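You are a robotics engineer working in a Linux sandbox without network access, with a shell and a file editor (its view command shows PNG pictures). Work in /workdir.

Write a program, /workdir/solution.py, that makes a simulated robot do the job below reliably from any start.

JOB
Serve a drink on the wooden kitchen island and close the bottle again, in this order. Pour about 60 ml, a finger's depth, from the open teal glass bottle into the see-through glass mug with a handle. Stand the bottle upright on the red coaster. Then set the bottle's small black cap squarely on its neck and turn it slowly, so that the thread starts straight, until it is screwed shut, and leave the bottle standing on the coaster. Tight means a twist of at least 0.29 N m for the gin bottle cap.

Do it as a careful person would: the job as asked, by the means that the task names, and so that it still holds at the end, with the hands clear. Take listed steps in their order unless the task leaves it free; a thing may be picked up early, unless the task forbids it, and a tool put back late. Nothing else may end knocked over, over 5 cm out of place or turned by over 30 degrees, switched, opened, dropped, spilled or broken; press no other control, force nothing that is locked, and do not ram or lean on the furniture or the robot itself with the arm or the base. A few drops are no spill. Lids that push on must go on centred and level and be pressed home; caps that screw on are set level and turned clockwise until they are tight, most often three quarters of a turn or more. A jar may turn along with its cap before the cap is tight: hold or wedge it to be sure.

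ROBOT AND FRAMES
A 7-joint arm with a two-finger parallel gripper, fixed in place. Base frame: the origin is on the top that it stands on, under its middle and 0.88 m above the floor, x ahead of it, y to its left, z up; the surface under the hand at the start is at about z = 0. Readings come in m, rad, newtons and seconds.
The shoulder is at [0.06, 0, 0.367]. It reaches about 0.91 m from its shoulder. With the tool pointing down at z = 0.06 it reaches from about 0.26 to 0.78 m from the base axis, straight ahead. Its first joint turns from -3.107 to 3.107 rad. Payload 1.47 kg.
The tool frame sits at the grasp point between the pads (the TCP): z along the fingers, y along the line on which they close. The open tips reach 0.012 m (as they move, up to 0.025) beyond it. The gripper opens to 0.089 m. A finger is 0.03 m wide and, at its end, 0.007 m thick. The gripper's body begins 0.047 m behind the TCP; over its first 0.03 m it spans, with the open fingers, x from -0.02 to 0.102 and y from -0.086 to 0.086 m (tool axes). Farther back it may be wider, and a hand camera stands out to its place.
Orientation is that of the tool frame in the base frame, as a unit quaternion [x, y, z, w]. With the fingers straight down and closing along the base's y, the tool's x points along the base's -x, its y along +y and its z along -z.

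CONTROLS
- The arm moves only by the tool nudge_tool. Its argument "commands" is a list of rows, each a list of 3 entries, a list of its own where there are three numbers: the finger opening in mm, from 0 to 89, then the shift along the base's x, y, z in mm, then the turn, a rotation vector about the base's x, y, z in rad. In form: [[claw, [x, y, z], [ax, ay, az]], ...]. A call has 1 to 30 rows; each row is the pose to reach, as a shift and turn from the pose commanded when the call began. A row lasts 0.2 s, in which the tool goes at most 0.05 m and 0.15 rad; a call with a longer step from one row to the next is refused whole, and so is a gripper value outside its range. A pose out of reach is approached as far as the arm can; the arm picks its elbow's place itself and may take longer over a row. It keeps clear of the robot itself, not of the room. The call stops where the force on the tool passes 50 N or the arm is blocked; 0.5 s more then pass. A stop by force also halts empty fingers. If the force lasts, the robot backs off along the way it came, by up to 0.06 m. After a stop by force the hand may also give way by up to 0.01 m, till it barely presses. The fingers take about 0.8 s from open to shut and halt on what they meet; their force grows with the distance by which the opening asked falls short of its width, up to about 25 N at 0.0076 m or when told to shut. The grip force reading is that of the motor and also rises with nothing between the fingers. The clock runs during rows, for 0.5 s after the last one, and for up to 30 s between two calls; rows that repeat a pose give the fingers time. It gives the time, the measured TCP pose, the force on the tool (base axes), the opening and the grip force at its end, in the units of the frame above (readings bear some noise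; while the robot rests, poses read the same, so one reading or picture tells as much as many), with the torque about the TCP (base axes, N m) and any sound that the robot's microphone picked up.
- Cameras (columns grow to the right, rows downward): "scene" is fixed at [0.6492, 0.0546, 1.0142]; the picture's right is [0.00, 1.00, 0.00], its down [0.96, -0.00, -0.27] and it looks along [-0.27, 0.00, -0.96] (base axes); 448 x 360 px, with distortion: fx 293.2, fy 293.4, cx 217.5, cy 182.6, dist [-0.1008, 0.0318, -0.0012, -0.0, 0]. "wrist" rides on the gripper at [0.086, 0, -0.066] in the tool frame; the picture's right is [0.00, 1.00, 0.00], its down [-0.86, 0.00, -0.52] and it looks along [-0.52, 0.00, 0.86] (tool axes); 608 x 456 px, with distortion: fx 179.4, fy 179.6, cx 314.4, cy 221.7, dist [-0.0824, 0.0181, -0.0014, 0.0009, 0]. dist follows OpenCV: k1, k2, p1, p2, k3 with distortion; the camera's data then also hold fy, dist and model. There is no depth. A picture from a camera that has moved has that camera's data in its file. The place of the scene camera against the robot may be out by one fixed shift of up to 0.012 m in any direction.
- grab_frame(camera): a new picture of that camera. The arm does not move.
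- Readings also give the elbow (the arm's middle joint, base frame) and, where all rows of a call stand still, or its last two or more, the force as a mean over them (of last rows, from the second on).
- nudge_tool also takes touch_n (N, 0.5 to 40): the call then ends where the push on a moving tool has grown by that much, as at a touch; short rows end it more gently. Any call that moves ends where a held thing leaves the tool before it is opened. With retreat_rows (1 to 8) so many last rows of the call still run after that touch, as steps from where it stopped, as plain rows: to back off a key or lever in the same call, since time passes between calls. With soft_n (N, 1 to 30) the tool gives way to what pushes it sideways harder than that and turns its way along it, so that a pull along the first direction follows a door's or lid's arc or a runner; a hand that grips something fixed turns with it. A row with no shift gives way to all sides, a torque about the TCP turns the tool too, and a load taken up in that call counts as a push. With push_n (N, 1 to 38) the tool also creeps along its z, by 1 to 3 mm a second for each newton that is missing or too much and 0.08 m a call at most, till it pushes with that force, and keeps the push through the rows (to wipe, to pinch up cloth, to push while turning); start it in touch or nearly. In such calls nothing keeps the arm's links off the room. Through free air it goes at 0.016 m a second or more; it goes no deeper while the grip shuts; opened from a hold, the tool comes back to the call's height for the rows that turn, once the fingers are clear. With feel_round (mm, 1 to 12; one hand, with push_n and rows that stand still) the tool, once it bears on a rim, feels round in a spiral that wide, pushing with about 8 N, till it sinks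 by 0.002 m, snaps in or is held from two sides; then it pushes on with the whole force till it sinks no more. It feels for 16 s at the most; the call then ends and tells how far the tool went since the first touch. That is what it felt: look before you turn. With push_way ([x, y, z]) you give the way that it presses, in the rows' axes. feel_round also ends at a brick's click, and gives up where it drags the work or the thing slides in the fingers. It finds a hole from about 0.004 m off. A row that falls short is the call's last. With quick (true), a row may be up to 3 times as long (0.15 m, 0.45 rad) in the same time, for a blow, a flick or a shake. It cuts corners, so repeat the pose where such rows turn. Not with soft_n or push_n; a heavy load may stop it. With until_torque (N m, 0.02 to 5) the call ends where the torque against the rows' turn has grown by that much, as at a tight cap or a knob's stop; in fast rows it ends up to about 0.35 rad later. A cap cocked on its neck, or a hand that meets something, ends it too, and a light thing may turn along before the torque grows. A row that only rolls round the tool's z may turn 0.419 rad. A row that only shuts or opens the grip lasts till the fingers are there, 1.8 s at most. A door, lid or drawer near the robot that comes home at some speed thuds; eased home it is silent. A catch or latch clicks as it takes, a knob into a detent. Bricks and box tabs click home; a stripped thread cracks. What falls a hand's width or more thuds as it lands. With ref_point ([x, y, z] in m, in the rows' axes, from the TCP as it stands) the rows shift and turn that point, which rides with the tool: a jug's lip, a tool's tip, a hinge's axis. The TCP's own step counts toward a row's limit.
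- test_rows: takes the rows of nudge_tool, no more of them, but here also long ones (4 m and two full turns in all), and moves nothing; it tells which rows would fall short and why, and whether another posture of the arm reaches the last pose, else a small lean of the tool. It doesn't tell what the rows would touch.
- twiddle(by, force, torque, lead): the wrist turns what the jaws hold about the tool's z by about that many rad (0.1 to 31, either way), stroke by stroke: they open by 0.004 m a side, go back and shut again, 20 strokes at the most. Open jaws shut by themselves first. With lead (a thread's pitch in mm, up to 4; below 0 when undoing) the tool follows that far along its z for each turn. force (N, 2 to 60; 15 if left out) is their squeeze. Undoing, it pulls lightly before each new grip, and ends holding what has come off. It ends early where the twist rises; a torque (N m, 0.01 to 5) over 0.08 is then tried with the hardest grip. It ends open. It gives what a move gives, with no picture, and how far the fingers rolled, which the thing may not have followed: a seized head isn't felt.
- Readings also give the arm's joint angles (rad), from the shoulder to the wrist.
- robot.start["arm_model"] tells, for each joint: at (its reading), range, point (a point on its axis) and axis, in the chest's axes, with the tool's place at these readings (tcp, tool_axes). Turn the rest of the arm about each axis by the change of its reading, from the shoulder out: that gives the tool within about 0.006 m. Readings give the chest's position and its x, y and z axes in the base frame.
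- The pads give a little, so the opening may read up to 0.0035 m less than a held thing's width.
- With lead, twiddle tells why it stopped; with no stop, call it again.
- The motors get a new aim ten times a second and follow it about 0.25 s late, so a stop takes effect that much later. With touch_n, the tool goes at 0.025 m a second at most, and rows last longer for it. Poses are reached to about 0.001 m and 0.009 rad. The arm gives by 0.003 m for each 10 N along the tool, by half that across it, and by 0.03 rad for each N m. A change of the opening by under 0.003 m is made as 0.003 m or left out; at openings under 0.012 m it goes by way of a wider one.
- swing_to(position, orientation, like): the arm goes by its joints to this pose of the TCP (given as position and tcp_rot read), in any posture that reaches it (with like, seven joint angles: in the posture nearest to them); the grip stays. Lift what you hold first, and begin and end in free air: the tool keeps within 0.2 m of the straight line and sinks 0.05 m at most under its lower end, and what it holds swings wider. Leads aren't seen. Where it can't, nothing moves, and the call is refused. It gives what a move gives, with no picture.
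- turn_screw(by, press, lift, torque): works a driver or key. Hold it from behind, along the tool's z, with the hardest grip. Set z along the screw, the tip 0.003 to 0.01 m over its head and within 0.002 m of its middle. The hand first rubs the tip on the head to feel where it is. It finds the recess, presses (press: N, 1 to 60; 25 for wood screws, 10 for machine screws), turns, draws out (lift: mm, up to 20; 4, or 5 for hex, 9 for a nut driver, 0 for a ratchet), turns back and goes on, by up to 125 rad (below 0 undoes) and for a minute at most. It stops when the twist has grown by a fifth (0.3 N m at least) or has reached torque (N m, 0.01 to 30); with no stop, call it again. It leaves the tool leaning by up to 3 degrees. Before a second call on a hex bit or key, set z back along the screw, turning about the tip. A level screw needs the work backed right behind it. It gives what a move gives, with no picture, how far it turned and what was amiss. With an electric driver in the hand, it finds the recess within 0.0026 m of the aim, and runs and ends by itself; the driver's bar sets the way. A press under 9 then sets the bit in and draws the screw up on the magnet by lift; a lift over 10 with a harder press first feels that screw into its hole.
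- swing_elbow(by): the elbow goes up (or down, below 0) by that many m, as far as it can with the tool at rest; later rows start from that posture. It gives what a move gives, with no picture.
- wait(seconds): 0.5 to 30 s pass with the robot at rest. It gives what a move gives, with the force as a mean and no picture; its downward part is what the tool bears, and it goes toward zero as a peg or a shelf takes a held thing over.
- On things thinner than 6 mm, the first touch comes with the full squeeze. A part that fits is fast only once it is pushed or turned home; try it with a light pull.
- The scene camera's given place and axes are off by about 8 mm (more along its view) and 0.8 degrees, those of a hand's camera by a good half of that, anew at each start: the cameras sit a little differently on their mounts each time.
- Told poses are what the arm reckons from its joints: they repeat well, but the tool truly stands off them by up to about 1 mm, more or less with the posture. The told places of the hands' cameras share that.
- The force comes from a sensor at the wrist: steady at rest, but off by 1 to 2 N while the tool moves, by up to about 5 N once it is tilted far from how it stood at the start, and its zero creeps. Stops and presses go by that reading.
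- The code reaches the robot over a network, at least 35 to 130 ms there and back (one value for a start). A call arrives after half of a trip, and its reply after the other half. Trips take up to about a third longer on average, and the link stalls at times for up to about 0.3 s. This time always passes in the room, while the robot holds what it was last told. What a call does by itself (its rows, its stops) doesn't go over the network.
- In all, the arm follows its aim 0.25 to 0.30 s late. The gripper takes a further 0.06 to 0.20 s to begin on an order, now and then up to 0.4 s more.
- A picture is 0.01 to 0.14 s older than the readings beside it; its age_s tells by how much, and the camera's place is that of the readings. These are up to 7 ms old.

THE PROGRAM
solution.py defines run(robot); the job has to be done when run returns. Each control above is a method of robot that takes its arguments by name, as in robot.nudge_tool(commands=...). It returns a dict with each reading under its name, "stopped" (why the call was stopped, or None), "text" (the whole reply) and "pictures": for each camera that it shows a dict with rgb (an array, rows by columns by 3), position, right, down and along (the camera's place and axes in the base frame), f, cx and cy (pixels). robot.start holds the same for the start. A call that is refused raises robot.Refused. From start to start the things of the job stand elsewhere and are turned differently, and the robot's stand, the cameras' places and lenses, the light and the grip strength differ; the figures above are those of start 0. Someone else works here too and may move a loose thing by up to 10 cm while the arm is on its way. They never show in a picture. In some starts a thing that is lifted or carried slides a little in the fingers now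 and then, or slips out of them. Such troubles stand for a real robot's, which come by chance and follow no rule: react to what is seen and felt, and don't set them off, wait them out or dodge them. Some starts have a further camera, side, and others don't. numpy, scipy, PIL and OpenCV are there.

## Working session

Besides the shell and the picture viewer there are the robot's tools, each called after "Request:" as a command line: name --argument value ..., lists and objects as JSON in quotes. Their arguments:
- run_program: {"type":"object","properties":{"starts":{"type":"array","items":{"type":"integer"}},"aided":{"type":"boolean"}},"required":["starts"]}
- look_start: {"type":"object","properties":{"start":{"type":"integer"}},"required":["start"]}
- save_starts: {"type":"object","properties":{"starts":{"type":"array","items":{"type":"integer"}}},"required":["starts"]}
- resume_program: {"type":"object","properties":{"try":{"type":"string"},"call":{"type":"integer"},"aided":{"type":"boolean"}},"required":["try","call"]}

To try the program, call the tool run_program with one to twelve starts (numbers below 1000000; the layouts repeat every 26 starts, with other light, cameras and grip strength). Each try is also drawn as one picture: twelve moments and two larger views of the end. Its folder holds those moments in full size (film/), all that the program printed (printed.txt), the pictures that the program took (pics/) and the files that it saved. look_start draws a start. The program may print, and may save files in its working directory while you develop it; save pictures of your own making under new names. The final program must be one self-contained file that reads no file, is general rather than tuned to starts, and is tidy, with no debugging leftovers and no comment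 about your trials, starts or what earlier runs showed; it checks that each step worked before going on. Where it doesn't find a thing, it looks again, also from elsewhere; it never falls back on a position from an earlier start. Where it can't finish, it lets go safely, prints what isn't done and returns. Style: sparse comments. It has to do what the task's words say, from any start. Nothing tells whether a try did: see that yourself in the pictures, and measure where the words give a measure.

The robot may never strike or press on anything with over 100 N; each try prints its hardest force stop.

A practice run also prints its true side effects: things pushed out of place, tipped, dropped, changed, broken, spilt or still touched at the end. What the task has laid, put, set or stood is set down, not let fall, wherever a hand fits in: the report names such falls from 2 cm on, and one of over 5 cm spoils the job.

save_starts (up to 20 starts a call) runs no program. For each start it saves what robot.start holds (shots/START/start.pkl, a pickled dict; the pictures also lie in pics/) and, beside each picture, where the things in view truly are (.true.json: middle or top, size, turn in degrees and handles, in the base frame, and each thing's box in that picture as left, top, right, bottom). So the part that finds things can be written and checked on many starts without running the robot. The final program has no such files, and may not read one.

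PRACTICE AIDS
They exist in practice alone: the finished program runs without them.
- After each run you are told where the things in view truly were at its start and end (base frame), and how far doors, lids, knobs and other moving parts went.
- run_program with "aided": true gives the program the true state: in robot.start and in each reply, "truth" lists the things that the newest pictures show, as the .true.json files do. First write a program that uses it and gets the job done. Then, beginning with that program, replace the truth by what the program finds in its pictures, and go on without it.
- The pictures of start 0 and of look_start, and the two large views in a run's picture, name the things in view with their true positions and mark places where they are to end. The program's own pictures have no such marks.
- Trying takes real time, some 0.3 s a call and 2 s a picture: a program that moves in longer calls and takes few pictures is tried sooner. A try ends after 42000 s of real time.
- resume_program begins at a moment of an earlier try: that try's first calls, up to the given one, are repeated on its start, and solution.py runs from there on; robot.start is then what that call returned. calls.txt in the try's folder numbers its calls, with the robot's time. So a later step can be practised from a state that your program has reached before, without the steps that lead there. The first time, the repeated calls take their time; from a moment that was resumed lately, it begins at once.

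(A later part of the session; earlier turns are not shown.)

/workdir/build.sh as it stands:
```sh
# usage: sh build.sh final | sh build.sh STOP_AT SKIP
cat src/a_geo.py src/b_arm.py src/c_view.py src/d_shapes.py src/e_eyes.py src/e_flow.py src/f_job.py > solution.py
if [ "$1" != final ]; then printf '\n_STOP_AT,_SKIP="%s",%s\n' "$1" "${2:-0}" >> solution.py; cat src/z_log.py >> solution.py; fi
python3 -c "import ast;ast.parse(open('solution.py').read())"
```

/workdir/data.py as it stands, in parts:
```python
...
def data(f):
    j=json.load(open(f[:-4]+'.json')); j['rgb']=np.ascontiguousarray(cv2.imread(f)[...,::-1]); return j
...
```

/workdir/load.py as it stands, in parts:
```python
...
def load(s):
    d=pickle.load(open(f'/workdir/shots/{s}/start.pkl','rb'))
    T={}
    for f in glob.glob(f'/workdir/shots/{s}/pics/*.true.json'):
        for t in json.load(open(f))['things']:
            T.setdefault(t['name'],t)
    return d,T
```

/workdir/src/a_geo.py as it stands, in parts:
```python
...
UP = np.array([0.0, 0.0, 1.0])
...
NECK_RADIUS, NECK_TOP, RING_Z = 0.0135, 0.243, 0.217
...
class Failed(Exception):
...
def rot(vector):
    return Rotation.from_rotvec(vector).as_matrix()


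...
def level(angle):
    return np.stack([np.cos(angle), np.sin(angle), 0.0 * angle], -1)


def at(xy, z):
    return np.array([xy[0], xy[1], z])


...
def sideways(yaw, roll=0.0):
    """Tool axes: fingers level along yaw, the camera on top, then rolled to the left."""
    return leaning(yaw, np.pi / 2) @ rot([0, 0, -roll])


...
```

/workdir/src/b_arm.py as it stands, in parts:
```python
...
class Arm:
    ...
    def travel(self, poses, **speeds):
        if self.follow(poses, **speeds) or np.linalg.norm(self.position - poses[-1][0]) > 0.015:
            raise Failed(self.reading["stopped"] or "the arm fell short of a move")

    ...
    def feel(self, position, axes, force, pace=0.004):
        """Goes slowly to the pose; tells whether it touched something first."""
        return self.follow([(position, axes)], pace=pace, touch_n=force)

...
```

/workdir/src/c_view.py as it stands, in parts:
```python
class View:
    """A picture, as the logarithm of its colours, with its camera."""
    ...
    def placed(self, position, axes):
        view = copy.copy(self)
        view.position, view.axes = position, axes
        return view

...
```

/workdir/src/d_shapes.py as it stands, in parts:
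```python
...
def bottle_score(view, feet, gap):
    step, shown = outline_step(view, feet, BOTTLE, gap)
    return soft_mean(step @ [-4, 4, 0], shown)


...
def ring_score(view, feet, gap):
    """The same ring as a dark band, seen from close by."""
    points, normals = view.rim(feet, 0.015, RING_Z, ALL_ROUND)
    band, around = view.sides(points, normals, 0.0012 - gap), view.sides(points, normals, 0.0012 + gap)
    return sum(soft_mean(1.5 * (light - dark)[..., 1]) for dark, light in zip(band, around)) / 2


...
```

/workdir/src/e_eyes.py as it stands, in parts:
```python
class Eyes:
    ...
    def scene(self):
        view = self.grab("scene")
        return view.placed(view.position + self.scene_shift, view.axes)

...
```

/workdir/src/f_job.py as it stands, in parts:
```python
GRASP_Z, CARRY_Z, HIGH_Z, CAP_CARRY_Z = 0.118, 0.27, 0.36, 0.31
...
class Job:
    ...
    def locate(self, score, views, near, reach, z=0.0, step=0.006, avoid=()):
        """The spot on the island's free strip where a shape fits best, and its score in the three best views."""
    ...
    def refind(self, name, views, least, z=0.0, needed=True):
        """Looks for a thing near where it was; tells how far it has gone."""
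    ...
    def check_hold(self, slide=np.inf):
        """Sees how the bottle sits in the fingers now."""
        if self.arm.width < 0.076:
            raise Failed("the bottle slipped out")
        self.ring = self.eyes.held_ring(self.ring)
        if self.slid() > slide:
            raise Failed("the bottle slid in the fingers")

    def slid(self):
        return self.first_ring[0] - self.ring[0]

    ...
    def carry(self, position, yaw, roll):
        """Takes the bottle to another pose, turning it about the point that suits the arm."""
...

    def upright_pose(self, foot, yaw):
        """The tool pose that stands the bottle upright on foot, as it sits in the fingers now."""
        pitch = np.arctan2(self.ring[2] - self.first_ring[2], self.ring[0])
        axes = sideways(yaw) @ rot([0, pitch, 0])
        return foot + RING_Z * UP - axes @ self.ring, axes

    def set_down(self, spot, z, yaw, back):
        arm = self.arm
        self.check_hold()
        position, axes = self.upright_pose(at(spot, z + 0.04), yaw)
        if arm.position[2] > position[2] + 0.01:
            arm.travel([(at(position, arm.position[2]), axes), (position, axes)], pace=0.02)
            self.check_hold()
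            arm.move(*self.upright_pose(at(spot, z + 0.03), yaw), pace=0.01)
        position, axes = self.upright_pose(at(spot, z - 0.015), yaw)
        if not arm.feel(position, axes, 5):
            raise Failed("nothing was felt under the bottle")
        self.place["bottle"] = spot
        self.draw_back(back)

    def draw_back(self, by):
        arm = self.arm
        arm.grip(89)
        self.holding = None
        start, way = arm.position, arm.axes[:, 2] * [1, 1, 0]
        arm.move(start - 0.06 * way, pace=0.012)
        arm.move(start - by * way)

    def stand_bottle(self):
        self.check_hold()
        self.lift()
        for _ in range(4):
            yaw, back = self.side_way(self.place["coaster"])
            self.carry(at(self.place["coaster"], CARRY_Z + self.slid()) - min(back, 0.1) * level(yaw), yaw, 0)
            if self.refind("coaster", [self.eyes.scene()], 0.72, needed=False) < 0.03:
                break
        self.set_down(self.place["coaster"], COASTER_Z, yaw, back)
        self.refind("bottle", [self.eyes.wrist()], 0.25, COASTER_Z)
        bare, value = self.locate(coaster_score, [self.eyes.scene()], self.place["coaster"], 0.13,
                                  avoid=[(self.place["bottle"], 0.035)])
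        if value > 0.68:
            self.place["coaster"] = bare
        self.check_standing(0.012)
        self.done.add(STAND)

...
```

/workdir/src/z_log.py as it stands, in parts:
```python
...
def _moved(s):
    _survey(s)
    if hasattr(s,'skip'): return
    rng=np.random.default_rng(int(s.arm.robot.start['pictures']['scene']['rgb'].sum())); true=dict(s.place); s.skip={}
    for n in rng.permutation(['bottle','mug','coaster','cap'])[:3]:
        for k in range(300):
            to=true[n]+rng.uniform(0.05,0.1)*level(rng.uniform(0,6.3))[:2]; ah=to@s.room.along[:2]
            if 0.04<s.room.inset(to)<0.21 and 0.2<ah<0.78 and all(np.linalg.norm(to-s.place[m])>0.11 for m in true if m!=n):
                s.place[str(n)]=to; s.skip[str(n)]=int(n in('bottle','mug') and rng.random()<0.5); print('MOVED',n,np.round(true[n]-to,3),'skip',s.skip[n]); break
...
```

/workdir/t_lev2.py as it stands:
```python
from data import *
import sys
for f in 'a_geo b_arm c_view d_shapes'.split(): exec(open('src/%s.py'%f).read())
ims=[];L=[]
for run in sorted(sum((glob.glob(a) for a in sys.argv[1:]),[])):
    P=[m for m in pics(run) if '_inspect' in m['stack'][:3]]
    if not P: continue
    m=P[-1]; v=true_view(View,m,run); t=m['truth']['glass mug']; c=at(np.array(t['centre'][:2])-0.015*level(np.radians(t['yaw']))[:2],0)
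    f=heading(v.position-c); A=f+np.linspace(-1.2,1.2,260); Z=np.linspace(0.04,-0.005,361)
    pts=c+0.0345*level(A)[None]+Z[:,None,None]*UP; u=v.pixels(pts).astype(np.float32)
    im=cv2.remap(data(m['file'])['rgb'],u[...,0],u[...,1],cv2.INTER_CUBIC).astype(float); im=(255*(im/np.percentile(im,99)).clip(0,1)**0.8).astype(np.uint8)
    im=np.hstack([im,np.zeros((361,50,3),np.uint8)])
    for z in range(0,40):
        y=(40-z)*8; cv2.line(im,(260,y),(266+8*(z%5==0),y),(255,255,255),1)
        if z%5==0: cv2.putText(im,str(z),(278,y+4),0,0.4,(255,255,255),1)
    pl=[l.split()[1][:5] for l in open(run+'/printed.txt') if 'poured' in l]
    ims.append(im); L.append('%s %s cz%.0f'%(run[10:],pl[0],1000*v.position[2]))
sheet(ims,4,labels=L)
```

```bash
cd /workdir; cat > t_pitch2.py <<'E'
from data import *
import sys,time
for f in 'a_geo b_arm c_view d_shapes'.split(): exec(open('src/%s.py'%f).read())
D=pickle.load(open('pitch.pkl','rb'))
def fit(d,z0,w=(2,1)):
    v=View(data(d['file'])); out=[]
    for p in np.radians(np.arange(-9,9.1,1)):
        axes=sideways(0.0)@rot([0,-p,0])
        vv=v.placed(axes@d['mount'],axes@d['ma'])
        zs=-(0.122-d['c'][0])+np.arange(-0.012,0.012,0.0004)
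        feet=np.c_[0*zs+z0,0*zs,zs]
        b=bottle_score(vv,feet,0.0004); r=ring_score(vv,feet,0.0004)
        out.append((b,r))
    return np.array(out)
R=[]
for d in D:
    if d['tooltilt']<6 and (abs(d['tilt']-d['tooltilt'])>1.6 or np.random.rand()<0.08):
        o=fit(d,d['c'][2]); s=''
        for w in ((1,0),(0,1),(2,1)):
            t=w[0]*o[:,0]+w[1]*o[:,1]; i,j=np.unravel_index(t.argmax(),t.shape); s+=' | p%3d dx%5.1f %.2f'%(i-9,-12+0.4*j,t.max())
        print(d['run'],d['file'][-13:-10],np.round(d['c']*1000),'tilt',d['tilt'],'tool',round(d['pitch'],1),s)
E
python3 t_pitch2.py
```

```text
021_start0 083 [-4.  0.  0.] tilt 2 tool -0.3  | p  3 dx  6.8 0.25 | p  4 dx  0.8 0.72 | p  4 dx  0.8 1.16
021_start1 020 [4. 0. 5.] tilt 0 tool 0.0  | p -2 dx  6.4 0.27 | p  1 dx-12.0 0.12 | p -2 dx  6.4 0.54
021_start15 074 [ 2.  0. -3.] tilt 0 tool -0.2  | p -1 dx -1.2 0.30 | p  1 dx  0.0 0.45 | p  1 dx  0.0 0.76
021_start15 120 [ 3.  0. -0.] tilt 0 tool 0.0  | p -6 dx  0.4 0.31 | p  1 dx -0.8 0.44 | p  0 dx -0.8 0.87
021_start15 171 [ 3. -1. -0.] tilt 0 tool 0.0  | p -5 dx  0.4 0.29 | p  1 dx -0.4 0.46 | p -1 dx  0.0 0.72
021_start23 025 [4. 1. 0.] tilt 1 tool 0.1  | p -1 dx  0.8 0.20 | p -1 dx  1.6 0.29 | p -1 dx  1.6 0.68
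021_start4 055 [4. 0. 1.] tilt 0 tool -0.1  | p -4 dx  9.6 0.26 | p -5 dx  2.0 0.50 | p -5 dx  2.0 0.76
022_start2 080 [ 4. -0. -1.] tilt 1 tool 0.1  | p -4 dx  9.6 0.25 | p  0 dx -0.4 0.60 | p -1 dx  0.0 0.89
022_start20 084 [4. 0. 0.] tilt 1 tool 0.8  | p -4 dx -4.4 0.34 | p -1 dx  0.4 0.46 | p  1 dx  0.0 0.92
022_start6 020 [ 4. -1.  0.] tilt 0 tool 0.0  | p -8 dx  6.8 0.29 | p  0 dx -0.4 0.50 | p -2 dx  0.8 0.94
022_start7 107 [ 2. -1. -1.] tilt 0 tool 0.0  | p -7 dx  6.8 0.34 | p  1 dx -0.8 0.43 | p -3 dx  4.8 0.84
023_start10 080 [-9. -1. -1.] tilt 2 tool -0.3  | p -6 dx  6.4 0.27 | p  4 dx  1.6 0.62 | p  3 dx  2.4 0.85
023_start16 025 [3. 1. 0.] tilt 0 tool 0.0  | p  1 dx  6.4 0.25 | p -1 dx  2.8 0.34 | p -1 dx  2.8 0.63
023_start23 072 [-6.  0.  1.] tilt 3 tool -0.4  | p  7 dx -0.8 0.25 | p  3 dx  0.8 0.60 | p  5 dx  0.4 0.95
023_start23 074 [-6.  0.  0.] tilt 3 tool -0.7  | p -7 dx  7.2 0.22 | p  3 dx  0.4 0.61 | p  3 dx  0.4 0.92
023_start32 025 [4. 0. 2.] tilt 1 tool -0.3  | p -2 dx  0.0 0.24 | p -1 dx  0.4 0.51 | p -1 dx  0.4 0.94
023_start32 082 [-6. -1. -0.] tilt 3 tool -0.1  | p -3 dx  9.2 0.28 | p -2 dx -1.2 0.69 | p -1 dx -1.2 0.98
025_start22 023 [ 4. -0. -0.] tilt 0 tool 0.0  | p -3 dx  6.4 0.29 | p  0 dx  0.4 0.54 | p -1 dx  0.8 0.97
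025_start24 026 [ 3. -0. -2.] tilt 0 tool 0.0  | p -2 dx  1.2 0.33 | p  0 dx  2.0 0.44 | p -1 dx  2.0 0.91
026_start50 054 [-13.   1.  -1.] tilt 0 tool 0.0  | p  3 dx  6.4 0.27 | p  2 dx  1.2 0.57 | p -1 dx  1.6 1.02
026_start50 055 [-13.   1.  -1.] tilt 0 tool 0.0  | p  2 dx  6.4 0.26 | p  0 dx  1.6 0.58 | p  0 dx  1.6 1.04
026_start50 087 [3. 0. 1.] tilt 0 tool 0.0  | p -3 dx  3.2 0.31 | p  1 dx  0.8 0.41 | p -2 dx  2.4 0.90
026_start50 123 [-14.   0.  -0.] tilt 4 tool -0.1  | p  3 dx  5.6 0.26 | p -2 dx  0.0 0.75 | p -2 dx  0.0 1.04
026_start50 125 [-14.   0.  -0.] tilt 10 tool 5.7  | p  3 dx  5.6 0.32 | p -2 dx -0.4 0.74 | p -2 dx -0.4 0.75
026_start52 023 [ 3. -0.  1.] tilt 0 tool 0.0  | p -2 dx  4.4 0.32 | p  1 dx  1.2 0.60 | p  0 dx  1.6 1.05
026_start53 056 [-1. -0.  1.] tilt 4 tool 0.0  | p  3 dx  5.6 0.33 | p  4 dx  0.0 0.66 | p  6 dx -0.4 1.06
026_start53 092 [-4. -0. -0.] tilt 4 tool -0.3  | p  4 dx  3.6 0.34 | p  0 dx -1.6 0.64 | p  6 dx  3.2 0.69
026_start53 094 [-5. -0. -0.] tilt 0 tool -4.1  | p  0 dx  4.8 0.32 | p  0 dx -1.2 0.73 | p  2 dx  2.4 0.88
026_start57 051 [4. 1. 0.] tilt 0 tool 0.1  | p -4 dx  3.6 0.23 | p -1 dx  1.2 0.59 | p -4 dx  3.2 0.96
026_start59 063 [-9. -0.  2.] tilt 4 tool -0.1  | p -8 dx  0.4 0.25 | p -2 dx -0.4 0.69 | p -2 dx -0.8 0.82
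026_start59 065 [-9.  0.  1.] tilt 1 tool -5.2  | p  2 dx  4.4 0.32 | p -2 dx -0.8 0.73 | p -2 dx -0.8 0.84
030_start61 087 [-1. -0. -1.] tilt 2 tool 0.0  | p -6 dx  8.0 0.23 | p  1 dx  0.8 0.46 | p  1 dx  0.8 0.65
030_start61 115 [ 0. -1.  0.] tilt 4 tool -0.1  | p  5 dx  8.0 0.19 | p  3 dx  0.4 0.37 | p  3 dx  0.4 0.62
030_start61 117 [0. 0. 1.] tilt 2 tool -2.5  | p -2 dx  1.2 0.23 | p  4 dx  0.0 0.39 | p  3 dx  0.4 0.60
030_start63 085 [ 1. -1. -3.] tilt 2 tool -0.1  | p  0 dx  4.4 0.27 | p  3 dx  1.2 0.56 | p  2 dx  1.6 0.88
030_start63 087 [-0. -1. -3.] tilt 3 tool 1.2  | p -3 dx  6.0 0.30 | p  2 dx  1.6 0.55 | p -2 dx  3.6 0.94
031_start68 032 [ 4. -1.  1.] tilt 0 tool 0.0  | p -9 dx  8.4 0.26 | p  1 dx -0.8 0.52 | p -5 dx  3.2 0.75
031_start70 022 [3. 0. 0.] tilt 0 tool 0.0  | p -1 dx  2.0 0.24 | p  1 dx -0.8 0.60 | p  2 dx -1.2 0.89
031_start71 018 [ 5. -0.  0.] tilt 0 tool -0.0  | p -5 dx  2.8 0.24 | p  0 dx -0.4 0.59 | p -1 dx  0.4 0.87
034_start87 023 [ 3. -0. -0.] tilt 0 tool 0.0  | p -9 dx  7.6 0.24 | p  0 dx  0.4 0.61 | p  1 dx  0.0 0.80
034_start88 024 [ 3. -0. -0.] tilt 0 tool 0.0  | p -2 dx  2.0 0.27 | p  0 dx  0.4 0.55 | p -1 dx  1.2 1.04
034_start88 062 [-2. -1.  0.] tilt 6 tool 3.1  | p -7 dx  6.8 0.30 | p  2 dx  0.8 0.46 | p  1 dx  1.2 0.78
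034_start89 061 [-23.  -1.  -4.] tilt 4 tool -0.3  | p  9 dx  2.8 0.28 | p -2 dx -0.4 0.43 | p  7 dx  1.6 0.76
034_start89 063 [-23.  -0.  -3.] tilt 0 tool -4.6  | p  9 dx  3.2 0.24 | p -1 dx  0.0 0.44 | p -1 dx  0.0 0.76
034_start94 024 [ 4. -1. -1.] tilt 0 tool 0.0  | p -2 dx  4.0 0.27 | p  1 dx -0.4 0.50 | p -1 dx  0.4 0.94
034_start97 021 [ 3. -0.  2.] tilt 0 tool 0.1  | p -4 dx  7.2 0.22 | p -1 dx  1.2 0.70 | p  1 dx  0.0 1.04
034_start97 023 [ 3. -0.  2.] tilt 0 tool -0.1  | p  0 dx  2.8 0.22 | p  1 dx  0.4 0.65 | p  1 dx  0.4 1.04
036_start100 027 [4. 0. 0.] tilt 0 tool 0.0  | p -2 dx  1.6 0.24 | p  1 dx  0.0 0.54 | p -2 dx  1.2 0.96
036_start103 027 [4. 1. 0.] tilt 0 tool 0.1  | p -7 dx  6.8 0.30 | p  9 dx  1.2 0.46 | p  1 dx  0.0 0.84
036_start103 032 [4. 1. 0.] tilt 1 tool -0.1  | p -1 dx  5.2 0.27 | p  9 dx  1.2 0.44 | p  0 dx  0.4 0.81
036_start103 068 [4. 1. 0.] tilt 1 tool -0.4  | p -6 dx  7.2 0.31 | p  9 dx  1.2 0.43 | p  9 dx  1.2 0.69
036_start98 058 [-5. -0.  1.] tilt 5 tool -0.1  | p -5 dx  9.6 0.26 | p -2 dx -1.6 0.61 | p -2 dx -1.6 0.74
036_start98 097 [-10.  -1.   0.] tilt 6 tool 0.0  | p -9 dx  4.4 0.30 | p -4 dx  0.4 0.60 | p  5 dx -0.8 1.02
036_start98 099 [-11.  -0.   1.] tilt 8 tool 2.3  | p -8 dx  5.2 0.37 | p -9 dx -6.4 0.62 | p  6 dx  0.4 0.92
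036_start99 055 [5. 0. 1.] tilt 0 tool 0.0  | p -3 dx  3.6 0.23 | p  0 dx  0.4 0.52 | p -2 dx  1.6 0.89
036_start99 133 [-3.  0. -0.] tilt 2 tool -0.1  | p -9 dx  7.2 0.28 | p  9 dx  0.8 0.48 | p  8 dx  0.8 0.72<string>:35: RuntimeWarning: invalid value encountered in divide
```

```bash
cd /workdir; cat ed.py; python3 - <<'E'
p='src/f_job.py'; s=open(p).read()
a=s.index("    def upright_pose(self"); b=s.index("    def draw_back(self")
s=s[:a]+'''    def set_down(self, spot, z, yaw, back):
        arm, axes = self.arm, sideways(yaw)
        self.check_hold()
        standing = at(spot, z + RING_Z) - axes @ [self.ring[0], 0, self.first_ring[2]]
        if arm.position[2] > standing[2] + 0.05:
            arm.travel([(at(standing, arm.position[2]), axes), (standing + 0.04 * UP, axes)], pace=0.02)
            self.check_hold()
        if not arm.feel(standing - 0.015 * UP, axes, 5):
            raise Failed("nothing was felt under the bottle")
        self.place["bottle"] = spot
        self.draw_back(back)

'''+s[b:]
old='''            self.carry(at(self.place["coaster"], CARRY_Z + self.slid()) - min(back, 0.1) * level(yaw), yaw, 0)
            if self.refind("coaster", [self.eyes.scene()], 0.72, needed=False) < 0.03:
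                break
'''
new='''            self.carry(at(self.place["coaster"], CARRY_Z + self.slid()) - back * level(yaw), yaw, 0)
            spot, value = self.locate(coaster_score, [self.eyes.scene()], self.place["coaster"], 0.13, step=0.005)
            moved = value > 0.5 and np.linalg.norm(spot - self.place["coaster"]) > 0.027
            # A partly hidden coaster fits roughly, so only a clear move counts then.
            if moved or value > 0.72:
                self.place["coaster"] = spot
            if not moved:
                break
'''
assert old in s; s=s.replace(old,new)
open(p,'w').write(s)
p='src/z_log.py'; s=open(p).read()
s=s.replace("for n in rng.permutation(['bottle','mug','coaster','cap'])[:3]:","for n in ['coaster',*rng.permutation(['bottle','mug','cap'])[:2]]:")
open(p,'w').write(s)
E
grep -n "upright_pose\|needed" src/f_job.py; sh build.sh moved 0
```

```text
def sub(f,a,b,n=1):
    s=open(f).read(); assert s.count(a)>=1,(f,a); assert n==0 or s.count(a)==n,(f,a,s.count(a)); open(f,'w').write(s.replace(a,b))
def between(f,a,b,new):
    s=open(f).read(); i=s.index(a); j=s.index(b,i) if b else len(s); open(f,'w').write(s[:i]+new+s[j:])
126:    def refind(self, name, views, least, z=0.0, needed=True):
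132:        elif needed and np.linalg.norm(spot - was) > 0.012:
155:            if max(self.refind(name, scene, 0.6, needed=False) for name in ("bottle", "mug")) > 0.03:
284:            if self.refind("mug", [eyes.wrist(), eyes.scene()], 0.48, needed=False) < 0.02:
```

Request:
run_program --starts '[104,116,118,123,124,119,127,108,120,111]' --aided true

```text
start 104: the program ran to its end; ended at 217 s after 152 calls; force stops 0; side effects: none; picture: runs/037_start104/film.png
truly, at the start (base frame, m): gin bottle middle [0.638, 0.043, 0.122], turned -86.0 degrees; glass mug middle [0.376, 0.108, 0.05], turned 84.0 degrees; coaster middle [0.507, -0.016, 0.003], turned -93.0 degrees; blender lid middle [0.35, -0.45, 0.3], turned 180.0 degrees; milk jug middle [0.26, -0.162, 0.065], turned 90.0 degrees; strawberry middle [0.373, -0.139, 0.015], turned -3.0 degrees; blender jug middle [0.325, -0.45, 0.203], turned -180.0 degrees; strawberry middle [0.425, -0.161, 0.016], turned 22.0 degrees; strawberry middle [0.378, -0.189, 0.017], turned 1.0 degrees; strawberry middle [0.417, -0.195, 0.017], turned -13.0 degrees; strawberry middle [0.452, -0.141, 0.015], turned -105.0 degrees; punnet middle [0.42, -0.17, 0.015], turned 0.0 degrees; strawberry middle [0.461, -0.194, 0.016], turned -20.0 degrees; cream jug middle [0.59, -0.173, 0.045], turned 90.0 degrees; blender speed dial middle [0.35, -0.362, 0.048], turned to 0.0 degrees (shut 0.0, open 120.0); blender rotor middle [0.35, -0.45, 0.127], turned to -0.0 degrees (shut 0.0, open 360.0)
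truly, at the end (base frame, m): gin bottle middle [0.509, -0.013, 0.127], turned -179.0 degrees; glass mug middle [0.376, 0.108, 0.05], turned 84.0 degrees; coaster middle [0.507, -0.016, 0.003], turned -95.0 degrees; gin bottle cap middle [0.509, -0.013, 0.24], turned 49.0 degrees; strawberry middle [0.452, -0.141, 0.015], turned -105.0 degrees; strawberry middle [0.425, -0.161, 0.016], turned 22.0 degrees; strawberry middle [0.373, -0.139, 0.015], turned -3.0 degrees; cream jug middle [0.59, -0.173, 0.045], turned 90.0 degrees; punnet middle [0.42, -0.17, 0.015], turned 0.0 degrees; strawberry middle [0.461, -0.194, 0.016], turned -20.0 degrees; strawberry middle [0.417, -0.195, 0.017], turned -13.0 degrees; strawberry middle [0.378, -0.189, 0.017], turned 1.0 degrees; milk jug middle [0.26, -0.162, 0.065], turned 90.0 degrees; teaspoon middle [0.69, -0.18, 0.004], turned 85.0 degrees
truly, parts that move: blender speed dial turns from 0 (shut) to 120 (open) degrees: 0 at the start, 0 to 0 on the way, 0 at the end; blender rotor turns from 0 (shut) to 360 (open) degrees: -0 at the start, -0 to -0 on the way, -0 at the end; mixer whisk turns from 0 (shut) to 360 (open) degrees: -0 at the start, -0 to -0 on the way, -0 at the end; mixer head turns from 0 (shut) to 52 (open) degrees: -0 at the start, -0 to -0 on the way, -0 at the end

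start 116: the program ran to its end; ended at 181 s after 127 calls; force stops 0; side effects: none; picture: runs/037_start116/film.png
truly, at the start (base frame, m): gin bottle middle [0.506, 0.106, 0.122], turned -26.0 degrees; glass mug middle [0.357, 0.08, 0.05], turned 145.0 degrees; coaster middle [0.504, -0.05, 0.003], turned 92.0 degrees; blender lid middle [0.35, -0.45, 0.3], turned 180.0 degrees; blender jug middle [0.325, -0.45, 0.203], turned -180.0 degrees; blender rotor middle [0.35, -0.45, 0.127], turned to -0.0 degrees (shut 0.0, open 360.0); blender speed dial middle [0.35, -0.362, 0.048], turned to 0.0 degrees (shut 0.0, open 120.0); mixer head middle [0.69, -0.441, 0.247], turned to -0.0 degrees (shut 0.0, open 52.0); jug blender middle [0.35, -0.45, 0.067], turned 180.0 degrees; milk jug middle [0.26, -0.162, 0.065], turned 90.0 degrees; strawberry middle [0.417, -0.195, 0.017], turned -13.0 degrees; strawberry middle [0.378, -0.189, 0.017], turned 1.0 degrees; strawberry middle [0.461, -0.194, 0.016], turned -20.0 degrees; strawberry middle [0.425, -0.161, 0.016], turned 22.0 degrees; punnet middle [0.42, -0.17, 0.015], turned 0.0 degrees; strawberry middle [0.373, -0.139, 0.015], turned -3.0 degrees
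truly, at the end (base frame, m): gin bottle middle [0.508, -0.053, 0.127], turned -110.0 degrees; glass mug middle [0.357, 0.08, 0.05], turned 145.0 degrees; coaster middle [0.504, -0.05, 0.003], turned 90.0 degrees; gin bottle cap middle [0.508, -0.053, 0.24], turned 15.0 degrees; strawberry middle [0.452, -0.141, 0.015], turned -105.0 degrees; strawberry middle [0.425, -0.161, 0.016], turned 22.0 degrees; strawberry middle [0.373, -0.139, 0.015], turned -3.0 degrees; cream jug middle [0.59, -0.173, 0.045], turned 90.0 degrees; punnet middle [0.42, -0.17, 0.015], turned 0.0 degrees; strawberry middle [0.461, -0.194, 0.016], turned -20.0 degrees; strawberry middle [0.417, -0.195, 0.017], turned -13.0 degrees; strawberry middle [0.378, -0.189, 0.017], turned 1.0 degrees; milk jug middle [0.26, -0.162, 0.065], turned 90.0 degrees; teaspoon middle [0.69, -0.18, 0.004], turned 85.0 degrees; blender lid middle [0.35, -0.45, 0.3], turned 180.0 degrees; blender speed dial middle [0.35, -0.362, 0.048], turned to 0.0 degrees (shut 0.0, open 120.0)
truly, parts that move: blender rotor turns from 0 (shut) to 360 (open) degrees: -0 at the start, -0 to -0 on the way, -0 at the end; blender speed dial turns from 0 (shut) to 120 (open) degrees: 0 at the start, 0 to 0 on the way, 0 at the end; mixer head turns from 0 (shut) to 52 (open) degrees: -0 at the start, -0 to -0 on the way, -0 at the end; mixer whisk turns from 0 (shut) to 360 (open) degrees: -0 at the start, -0 to -0 on the way, -0 at the end

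start 118: the program ran to its end; ended at 206 s after 155 calls; force stops 0; side effects: none; picture: runs/037_start118/film.png
truly, at the start (base frame, m): gin bottle middle [0.603, 0.084, 0.122], turned 32.0 degrees; glass mug middle [0.388, 0.07, 0.05], turned -28.0 degrees; coaster middle [0.487, -0.049, 0.003], turned -88.0 degrees; blender lid middle [0.35, -0.45, 0.3], turned 180.0 degrees; blender jug middle [0.325, -0.45, 0.203], turned -180.0 degrees; blender rotor middle [0.35, -0.45, 0.127], turned to -0.0 degrees (shut 0.0, open 360.0); milk jug middle [0.26, -0.162, 0.065], turned 90.0 degrees; mixer head middle [0.69, -0.441, 0.247], turned to -0.0 degrees (shut 0.0, open 52.0); strawberry middle [0.417, -0.195, 0.017], turned -13.0 degrees; blender speed dial middle [0.35, -0.362, 0.048], turned to 0.0 degrees (shut 0.0, open 120.0); strawberry middle [0.378, -0.189, 0.017], turned 1.0 degrees; strawberry middle [0.425, -0.161, 0.016], turned 22.0 degrees
truly, at the end (base frame, m): gin bottle middle [0.5, -0.043, 0.128], turned -62.0 degrees; glass mug middle [0.388, 0.07, 0.05], turned -28.0 degrees; coaster middle [0.489, -0.049, 0.003], turned -90.0 degrees; gin bottle cap middle [0.5, -0.043, 0.241], turned 27.0 degrees; strawberry middle [0.452, -0.141, 0.015], turned -105.0 degrees; strawberry middle [0.425, -0.161, 0.016], turned 22.0 degrees; strawberry middle [0.373, -0.139, 0.015], turned -3.0 degrees; punnet middle [0.42, -0.17, 0.015], turned 0.0 degrees; strawberry middle [0.461, -0.194, 0.016], turned -20.0 degrees; strawberry middle [0.417, -0.195, 0.017], turned -13.0 degrees; cream jug middle [0.59, -0.173, 0.045], turned 90.0 degrees; strawberry middle [0.378, -0.189, 0.017], turned 1.0 degrees; milk jug middle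 [0.26, -0.162, 0.065], turned 90.0 degrees; teaspoon middle [0.69, -0.18, 0.004], turned 85.0 degrees; blender speed dial middle [0.35, -0.362, 0.048], turned to 0.0 degrees (shut 0.0, open 120.0); blender jug middle [0.325, -0.45, 0.203], turned -180.0 degrees
truly, parts that move: blender rotor turns from 0 (shut) to 360 (open) degrees: -0 at the start, -0 to -0 on the way, -0 at the end; mixer head turns from 0 (shut) to 52 (open) degrees: -0 at the start, -0 to -0 on the way, -0 at the end; blender speed dial turns from 0 (shut) to 120 (open) degrees: 0 at the start, 0 to 0 on the way, 0 at the end; mixer whisk turns from 0 (shut) to 360 (open) degrees: -0 at the start, -0 to -0 on the way, -0 at the end

start 123: the program ran to its end; ended at 201 s after 140 calls; force stops 0; side effects: none; picture: runs/037_start123/film.png
truly, at the start (base frame, m): gin bottle middle [0.637, 0.037, 0.122], turned -63.0 degrees; glass mug middle [0.305, 0.102, 0.05], turned -27.0 degrees; coaster middle [0.369, -0.049, 0.003], turned 97.0 degrees
truly, at the end (base frame, m): gin bottle middle [0.377, -0.05, 0.127], turned -177.0 degrees; glass mug middle [0.305, 0.102, 0.05], turned -27.0 degrees; coaster middle [0.369, -0.049, 0.003], turned 94.0 degrees; gin bottle cap middle [0.377, -0.05, 0.24], turned 15.0 degrees; milk jug middle [0.26, -0.162, 0.065], turned 90.0 degrees; strawberry middle [0.373, -0.139, 0.015], turned -3.0 degrees; strawberry middle [0.425, -0.161, 0.016], turned 22.0 degrees; strawberry middle [0.378, -0.189, 0.017], turned 1.0 degrees; strawberry middle [0.452, -0.141, 0.015], turned -105.0 degrees; punnet middle [0.42, -0.17, 0.015], turned 0.0 degrees; strawberry middle [0.417, -0.195, 0.017], turned -13.0 degrees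; strawberry middle [0.461, -0.194, 0.016], turned -20.0 degrees; coffee pad middle [0.107, -0.174, 0.009], turned -1.0 degrees; cream jug middle [0.59, -0.173, 0.045], turned 90.0 degrees; blender lid middle [0.35, -0.45, 0.3], turned 180.0 degrees; pad tray middle [0.09, -0.17, 0.009], turned 0.0 degrees
truly, parts that move: mixer whisk turns from 0 (shut) to 360 (open) degrees: -0 at the start, -0 to -0 on the way, -0 at the end; blender speed dial turns from 0 (shut) to 120 (open) degrees: 0 at the start, 0 to 0 on the way, 0 at the end; mixer head turns from 0 (shut) to 52 (open) degrees: -0 at the start, -0 to -0 on the way, -0 at the end

start 124: the program ran to its end; ended at 198 s after 141 calls; force stops 0; side effects: none; picture: runs/037_start124/film.png
truly, at the start (base frame, m): gin bottle middle [0.584, -0.629, 0.122], turned 135.0 degrees; glass mug middle [0.157, -0.181, 0.05], turned 13.0 degrees; coaster middle [0.371, -0.264, 0.003], turned 77.0 degrees; blender lid middle [-0.07, -0.566, 0.3], turned 135.0 degrees; blender jug middle [-0.088, -0.548, 0.203], turned 135.0 degrees; blender rotor middle [-0.07, -0.566, 0.127], turned to -0.0 degrees (shut 0.0, open 360.0); blender speed dial middle [-0.008, -0.504, 0.048], turned to 0.0 degrees (shut 0.0, open 120.0); jug blender middle [-0.07, -0.566, 0.067], turned 135.0 degrees; milk jug middle [0.069, -0.299, 0.065], turned 45.0 degrees; mixer head middle [0.177, -0.799, 0.247], turned to -0.0 degrees (shut 0.0, open 52.0); frothing jug middle [-0.231, -0.353, 0.097], turned 85.0 degrees
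truly, at the end (base frame, m): gin bottle middle [0.37, -0.268, 0.127], turned 19.0 degrees; glass mug middle [0.157, -0.181, 0.05], turned 13.0 degrees; coaster middle [0.372, -0.264, 0.003], turned 74.0 degrees; gin bottle cap middle [0.37, -0.268, 0.24], turned -25.0 degrees; strawberry middle [0.165, -0.362, 0.015], turned -48.0 degrees; strawberry middle [0.22, -0.419, 0.015], turned -150.0 degrees; milk jug middle [0.069, -0.299, 0.065], turned 45.0 degrees; strawberry middle [0.187, -0.414, 0.016], turned -23.0 degrees; punnet middle [0.177, -0.417, 0.015], turned -45.0 degrees; strawberry middle [0.134, -0.401, 0.017], turned -44.0 degrees; strawberry middle [0.157, -0.433, 0.017], turned -58.0 degrees; strawberry middle [0.189, -0.463, 0.016], turned -65.0 degrees; cream jug middle [0.295, -0.539, 0.045], turned 45.0 degrees
truly, parts that move: blender rotor turns from 0 (shut) to 360 (open) degrees: -0 at the start, -0 to -0 on the way, -0 at the end; blender speed dial turns from 0 (shut) to 120 (open) degrees: 0 at the start, 0 to 0 on the way, 0 at the end; mixer head turns from 0 (shut) to 52 (open) degrees: -0 at the start, -0 to -0 on the way, -0 at the end; mixer whisk turns from 0 (shut) to 360 (open) degrees: -0 at the start, -0 to -0 on the way, -0 at the end; waffle iron lid turns from 0 (shut) to 95 (open) degrees: -0 at the start, -0 to -0 on the way, -0 at the end; waffle iron switch turns from -7 (shut) to 7 (open) degrees: -7 at the start, -7 to -7 on the way, -7 at the end

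start 119: the program ran to its end; ended at 183 s after 127 calls; force stops 0; side effects: none; picture: runs/037_start119/film.png
truly, at the start (base frame, m): gin bottle middle [0.492, -0.399, 0.122], turned 76.0 degrees; glass mug middle [0.206, -0.062, 0.05], turned -65.0 degrees; coaster middle [0.29, -0.205, 0.003], turned -49.0 degrees
truly, at the end (base frame, m): gin bottle middle [0.289, -0.208, 0.127], turned -20.0 degrees; glass mug middle [0.206, -0.062, 0.05], turned -65.0 degrees; coaster middle [0.29, -0.205, 0.003], turned -51.0 degrees; gin bottle cap middle [0.289, -0.208, 0.24], turned -10.0 degrees; milk jug middle [0.034, -0.263, 0.065], turned 45.0 degrees; strawberry middle [0.13, -0.327, 0.015], turned -48.0 degrees; strawberry middle [0.185, -0.384, 0.015], turned -150.0 degrees; strawberry middle [0.152, -0.379, 0.016], turned -23.0 degrees; punnet middle [0.142, -0.382, 0.015], turned -45.0 degrees; strawberry middle [0.098, -0.366, 0.017], turned -44.0 degrees; strawberry middle [0.122, -0.398, 0.017], turned -58.0 degrees; strawberry middle [0.154, -0.428, 0.016], turned -65.0 degrees; cream jug middle [0.26, -0.504, 0.045], turned 45.0 degrees
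truly, parts that move: mixer whisk turns from 0 (shut) to 360 (open) degrees: -0 at the start, -0 to -0 on the way, -0 at the end

start 127: the program ran to its end; ended at 450 s after 269 calls; force stops 0; side effects: none; picture: runs/037_start127/film.png
truly, at the start (base frame, m): gin bottle middle [0.487, 0.417, 0.122], turned 128.0 degrees; glass mug middle [0.22, 0.189, 0.05], turned -124.0 degrees; coaster middle [0.27, 0.356, 0.003], turned -140.0 degrees; blender lid middle [0.53, -0.106, 0.3], turned -135.0 degrees; blender jug middle [0.513, -0.124, 0.203], turned -135.0 degrees; blender rotor middle [0.53, -0.106, 0.127], turned to -0.0 degrees (shut 0.0, open 360.0); milk jug middle [0.263, 0.034, 0.065], turned 135.0 degrees; mixer head middle [0.764, 0.141, 0.247], turned to -0.0 degrees (shut 0.0, open 52.0); blender speed dial middle [0.468, -0.044, 0.048], turned to 0.0 degrees (shut 0.0, open 120.0)
truly, at the end (base frame, m): gin bottle middle [0.27, 0.355, 0.127], turned 56.0 degrees; glass mug middle [0.22, 0.189, 0.05], turned -124.0 degrees; coaster middle [0.271, 0.357, 0.003], turned -142.0 degrees; gin bottle cap middle [0.27, 0.355, 0.24], turned -175.0 degrees; strawberry middle [0.384, 0.184, 0.015], turned -60.0 degrees; strawberry middle [0.327, 0.13, 0.015], turned 42.0 degrees; strawberry middle [0.379, 0.152, 0.016], turned 67.0 degrees; punnet middle [0.382, 0.141, 0.015], turned 45.0 degrees; milk jug middle [0.263, 0.034, 0.065], turned 135.0 degrees; cream jug middle [0.504, 0.26, 0.045], turned 135.0 degrees; strawberry middle [0.398, 0.122, 0.017], turned 32.0 degrees; strawberry middle [0.428, 0.153, 0.016], turned 25.0 degrees; strawberry middle [0.366, 0.098, 0.017], turned 46.0 degrees
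truly, parts that move: blender rotor turns from 0 (shut) to 360 (open) degrees: -0 at the start, -0 to -0 on the way, -0 at the end; mixer head turns from 0 (shut) to 52 (open) degrees: -0 at the start, -0 to -0 on the way, -0 at the end; blender speed dial turns from 0 (shut) to 120 (open) degrees: 0 at the start, 0 to 0 on the way, 0 at the end; mixer whisk turns from 0 (shut) to 360 (open) degrees: -0 at the start, -0 to -0 on the way, -0 at the end

start 108: the program ran to its end; ended at 209 s after 137 calls; force stops 0; side effects: none; picture: runs/037_start108/film.png
truly, at the start (base frame, m): gin bottle middle [0.643, -0.053, 0.122], turned -87.0 degrees; glass mug middle [0.273, 0.06, 0.05], turned 94.0 degrees; coaster middle [0.662, 0.082, 0.003], turned 124.0 degrees; blender lid middle [0.35, -0.45, 0.3], turned 180.0 degrees; blender jug middle [0.325, -0.45, 0.203], turned -180.0 degrees; blender rotor middle [0.35, -0.45, 0.127], turned to -0.0 degrees (shut 0.0, open 360.0); blender speed dial middle [0.35, -0.362, 0.048], turned to 0.0 degrees (shut 0.0, open 120.0); jug blender middle [0.35, -0.45, 0.067], turned 180.0 degrees; milk jug middle [0.26, -0.162, 0.065], turned 90.0 degrees; mixer head middle [0.69, -0.441, 0.247], turned to -0.0 degrees (shut 0.0, open 52.0); frothing jug middle [0.086, -0.413, 0.097], turned 130.0 degrees; strawberry middle [0.378, -0.189, 0.017], turned 1.0 degrees; strawberry middle [0.417, -0.195, 0.017], turned -13.0 degrees
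truly, at the end (base frame, m): gin bottle middle [0.665, 0.084, 0.127], turned -143.0 degrees; glass mug middle [0.273, 0.06, 0.05], turned 94.0 degrees; coaster middle [0.662, 0.082, 0.003], turned 121.0 degrees; gin bottle cap middle [0.665, 0.084, 0.24], turned -43.0 degrees; cream jug middle [0.59, -0.173, 0.045], turned 90.0 degrees; teaspoon middle [0.69, -0.18, 0.004], turned 85.0 degrees; strawberry middle [0.452, -0.141, 0.015], turned -105.0 degrees; strawberry middle [0.425, -0.161, 0.016], turned 22.0 degrees; fork middle [0.745, -0.2, 0.002], turned 92.0 degrees; strawberry middle [0.461, -0.194, 0.016], turned -20.0 degrees; punnet middle [0.42, -0.17, 0.015], turned 0.0 degrees; strawberry middle [0.373, -0.139, 0.015], turned -3.0 degrees
truly, parts that move: blender rotor turns from 0 (shut) to 360 (open) degrees: -0 at the start, -0 to -0 on the way, -0 at the end; blender speed dial turns from 0 (shut) to 120 (open) degrees: 0 at the start, 0 to 0 on the way, 0 at the end; mixer head turns from 0 (shut) to 52 (open) degrees: -0 at the start, -0 to -0 on the way, -0 at the end; mixer whisk turns from 0 (shut) to 360 (open) degrees: -0 at the start, -0 to -0 on the way, -0 at the end

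start 120: the program ran to its end; ended at 188 s after 133 calls; force stops 0; side effects: none; picture: runs/037_start120/film.png
truly, at the start (base frame, m): gin bottle middle [0.69, 0.111, 0.122], turned -90.0 degrees; glass mug middle [0.241, 0.063, 0.05], turned -150.0 degrees; coaster middle [0.638, -0.025, 0.003], turned -66.0 degrees; milk jug middle [0.26, -0.162, 0.065], turned 90.0 degrees; blender lid middle [0.35, -0.45, 0.3], turned 180.0 degrees; strawberry middle [0.373, -0.139, 0.015], turned -3.0 degrees; strawberry middle [0.452, -0.141, 0.015], turned -105.0 degrees; strawberry middle [0.425, -0.161, 0.016], turned 22.0 degrees; strawberry middle [0.378, -0.189, 0.017], turned 1.0 degrees; strawberry middle [0.417, -0.195, 0.017], turned -13.0 degrees; punnet middle [0.42, -0.17, 0.015], turned 0.0 degrees; strawberry middle [0.461, -0.194, 0.016], turned -20.0 degrees; cream jug middle [0.59, -0.173, 0.045], turned 90.0 degrees
truly, at the end (base frame, m): gin bottle middle [0.642, -0.027, 0.127], turned 168.0 degrees; glass mug middle [0.241, 0.063, 0.05], turned -150.0 degrees; coaster middle [0.639, -0.025, 0.003], turned -68.0 degrees; gin bottle cap middle [0.642, -0.027, 0.24], turned 69.0 degrees; cream jug middle [0.59, -0.173, 0.045], turned 90.0 degrees; strawberry middle [0.452, -0.141, 0.015], turned -105.0 degrees; teaspoon middle [0.69, -0.18, 0.004], turned 85.0 degrees; strawberry middle [0.461, -0.194, 0.016], turned -20.0 degrees; strawberry middle [0.425, -0.161, 0.016], turned 22.0 degrees; punnet middle [0.42, -0.17, 0.015], turned 0.0 degrees; strawberry middle [0.417, -0.195, 0.017], turned -13.0 degrees; fork middle [0.745, -0.2, 0.002], turned 92.0 degrees; strawberry middle [0.373, -0.139, 0.015], turned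 -3.0 degrees; strawberry middle [0.378, -0.189, 0.017], turned 1.0 degrees; batter jug middle [0.85, -0.203, 0.055], turned 90.0 degrees; mixer head middle [0.69, -0.441, 0.247], turned to -0.0 degrees (shut 0.0, open 52.0)
truly, parts that move: mixer whisk turns from 0 (shut) to 360 (open) degrees: -0 at the start, -0 to -0 on the way, -0 at the end; mixer head turns from 0 (shut) to 52 (open) degrees: -0 at the start, -0 to -0 on the way, -0 at the end

start 111: the program ran to its end; ended at 190 s after 135 calls; force stops 0; side effects: none; picture: runs/037_start111/film.png
truly, at the start (base frame, m): gin bottle middle [0.659, -0.005, 0.122], turned -150.0 degrees; glass mug middle [0.297, 0.047, 0.05], turned -179.0 degrees; coaster middle [0.486, -0.035, 0.003], turned 84.0 degrees
truly, at the end (base frame, m): gin bottle middle [0.487, -0.033, 0.127], turned 124.0 degrees; glass mug middle [0.297, 0.047, 0.05], turned -179.0 degrees; coaster middle [0.487, -0.035, 0.003], turned 82.0 degrees; gin bottle cap middle [0.487, -0.033, 0.24], turned 19.0 degrees; strawberry middle [0.452, -0.141, 0.015], turned -105.0 degrees; strawberry middle [0.373, -0.139, 0.015], turned -3.0 degrees; strawberry middle [0.425, -0.161, 0.016], turned 22.0 degrees; punnet middle [0.42, -0.17, 0.015], turned 0.0 degrees; milk jug middle [0.26, -0.162, 0.065], turned 90.0 degrees; strawberry middle [0.417, -0.195, 0.017], turned -13.0 degrees; strawberry middle [0.461, -0.194, 0.016], turned -20.0 degrees; strawberry middle [0.378, -0.189, 0.017], turned 1.0 degrees; cream jug middle [0.59, -0.173, 0.045], turned 90.0 degrees; teaspoon middle [0.69, -0.18, 0.004], turned 85.0 degrees; blender lid middle [0.35, -0.45, 0.3], turned 180.0 degrees; blender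 speed dial middle [0.35, -0.362, 0.048], turned to 0.0 degrees (shut 0.0, open 120.0)
truly, parts that move: mixer whisk turns from 0 (shut) to 360 (open) degrees: -0 at the start, -0 to -0 on the way, -0 at the end; blender speed dial turns from 0 (shut) to 120 (open) degrees: 0 at the start, 0 to 0 on the way, 0 at the end
```

```bash
cd /workdir; for r in runs/037_*; do echo "--- $r"; grep -E "MOVED coaster|Trouble|Not done|Traceback|^== (turn|free)" $r/printed.txt | cut -c1-120;  awk '/== stand_bottle/{f=1} /== take_cap/{f=0} f&&/ coaster \[/{print}' $r/printed.txt | sed 's/fit 0.*//' | cut -c1-100; done; python3 t_lev2.py 'runs/036*' 'runs/037*'
```

```text
--- runs/037_start104
MOVED coaster [-0.001 -0.058] skip 0
  > g coaster [ 0.5073 -0.013 ] 0.80 [0.81] err [0.3 3. ] 0.0s 
  > g coaster [ 0.5073 -0.013 ] 0.82 [0.83] err [0.3 3. ] 0.0s 
  > g coaster [ 0.4115 -0.1482] 0.39 [0.38] err [ -95.5 -132.2] 0.0s 
--- runs/037_start108
MOVED coaster [0.091 0.024] skip 0
  > g coaster [0.6659 0.0804] 0.85 [0.86] err [ 3.9 -1.6] 0.0s 
  > g coaster [0.6659 0.0804] 0.86 [0.86] err [ 3.9 -1.6] 0.0s 
  > g coaster [0.6299 0.0554] 0.27 [0.27] err [-32.1 -26.6] 0.0s 
--- runs/037_start111
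MOVED coaster [ 0.062 -0.072] skip 0
  > g coaster [ 0.4879 -0.0354] 0.81 [0.81] err [ 1.9 -0.4] 0.0s 
  > g coaster [ 0.4879 -0.0354] 0.81 [0.82] err [ 1.9 -0.4] 0.0s 
  > g coaster [ 0.415  -0.1674] 0.45 [0.45] err [ -71.  -132.4] 0.0s 
--- runs/037_start116
MOVED coaster [-0.055 -0.015] skip 0
  > g coaster [ 0.5078 -0.0535] 0.84 [0.85] err [ 3.8 -3.5] 0.0s 
  > g coaster [ 0.5078 -0.0535] 0.84 [0.85] err [ 3.8 -3.5] 0.0s 
  > g coaster [ 0.4219 -0.1721] 0.44 [0.45] err [ -82.1 -122.1] 0.0s 
--- runs/037_start118
MOVED coaster [ 0.078 -0.01 ] skip 0
Trouble: the bottle is off the middle of the coaster
  > g coaster [ 0.4146 -0.1674] 0.48 [0.48] err [ -72.4 -118.4] 0.0s 
  > g coaster [ 0.4763 -0.0543] 0.78 [0.78] err [-11.7  -4.3] 0.0s 
  > survey coaster [ 0.4878 -0.048 ] 0.63 [0.23 0.87 0.78] err [-0.2  2. ] 0.1s 
  > survey coaster [ 0.479  -0.0507] 0.80 [0.8] err [-9.  -0.7] 0.0s 
  > g coaster [ 0.4966 -0.048 ] 0.86 [0.86] err [8.6 2. ] 0.0s 
  > g coaster [ 0.4225 -0.1678] 0.50 [0.5] err [ -65.5 -117.8] 0.0s 
--- runs/037_start119
MOVED coaster [ 0.04  -0.045] skip 0
  > g coaster [ 0.2891 -0.2065] 0.85 [0.86] err [-0.9 -1.5] 0.0s 
  > g coaster [ 0.2891 -0.2065] 0.85 [0.85] err [-0.9 -1.5] 0.0s 
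  > g coaster [ 0.3252 -0.1764] 0.24 [0.24] err [35.2 28.6] 0.0s 
--- runs/037_start120
MOVED coaster [ 0.095 -0.022] skip 0
  > g coaster [ 0.6416 -0.0254] 0.85 [0.86] err [ 3.6 -0.4] 0.0s 
  > g coaster [ 0.6416 -0.0254] 0.86 [0.86] err [ 3.6 -0.4] 0.0s 
  > g coaster [ 0.729  -0.0609] 0.21 [0.21] err [ 91.  -35.9] 0.0s 
--- runs/037_start123
MOVED coaster [ 0.042 -0.049] skip 0
  > g coaster [ 0.3735 -0.0479] 0.80 [0.8] err [4.5 1.1] 0.0s 
  > g coaster [ 0.3743 -0.0483] 0.77 [0.77] err [5.3 0.7] 0.0s 
  > g coaster [ 0.418 -0.115] 0.49 [0.49] err [ 49. -66.] 0.0s 
--- runs/037_start124
MOVED coaster [-0.01   0.081] skip 0
  > g coaster [ 0.3694 -0.2672] 0.79 [0.8] err [-1.6 -3.2] 0.0s 
  > g coaster [ 0.3694 -0.2672] 0.79 [0.8] err [-1.6 -3.2] 0.0s 
  > g coaster [ 0.4015 -0.2744] 0.29 [0.29] err [ 30.5 -10.4] 0.0s 
--- runs/037_start127
MOVED coaster [-0.047 -0.081] skip 0
Trouble: stopped in row 10: the held thing left the tool; the commanded pose is now the measured one
== turn_cap
== turn_cap
== turn_cap
Trouble: stopped in row 8: the held thing left the tool; the commanded pose is now the measured one
== turn_cap
== turn_cap
== turn_cap
  > g coaster [0.269  0.3548] 0.86 [0.87] err [-1.  -1.2] 0.0s 
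  > g coaster [0.269  0.3548] 0.86 [0.87] err [-1.  -1.2] 0.0s 
  > g coaster [0.3025 0.2101] 0.28 [0.28] err [  32.5 -145.9] 0.0s 
```

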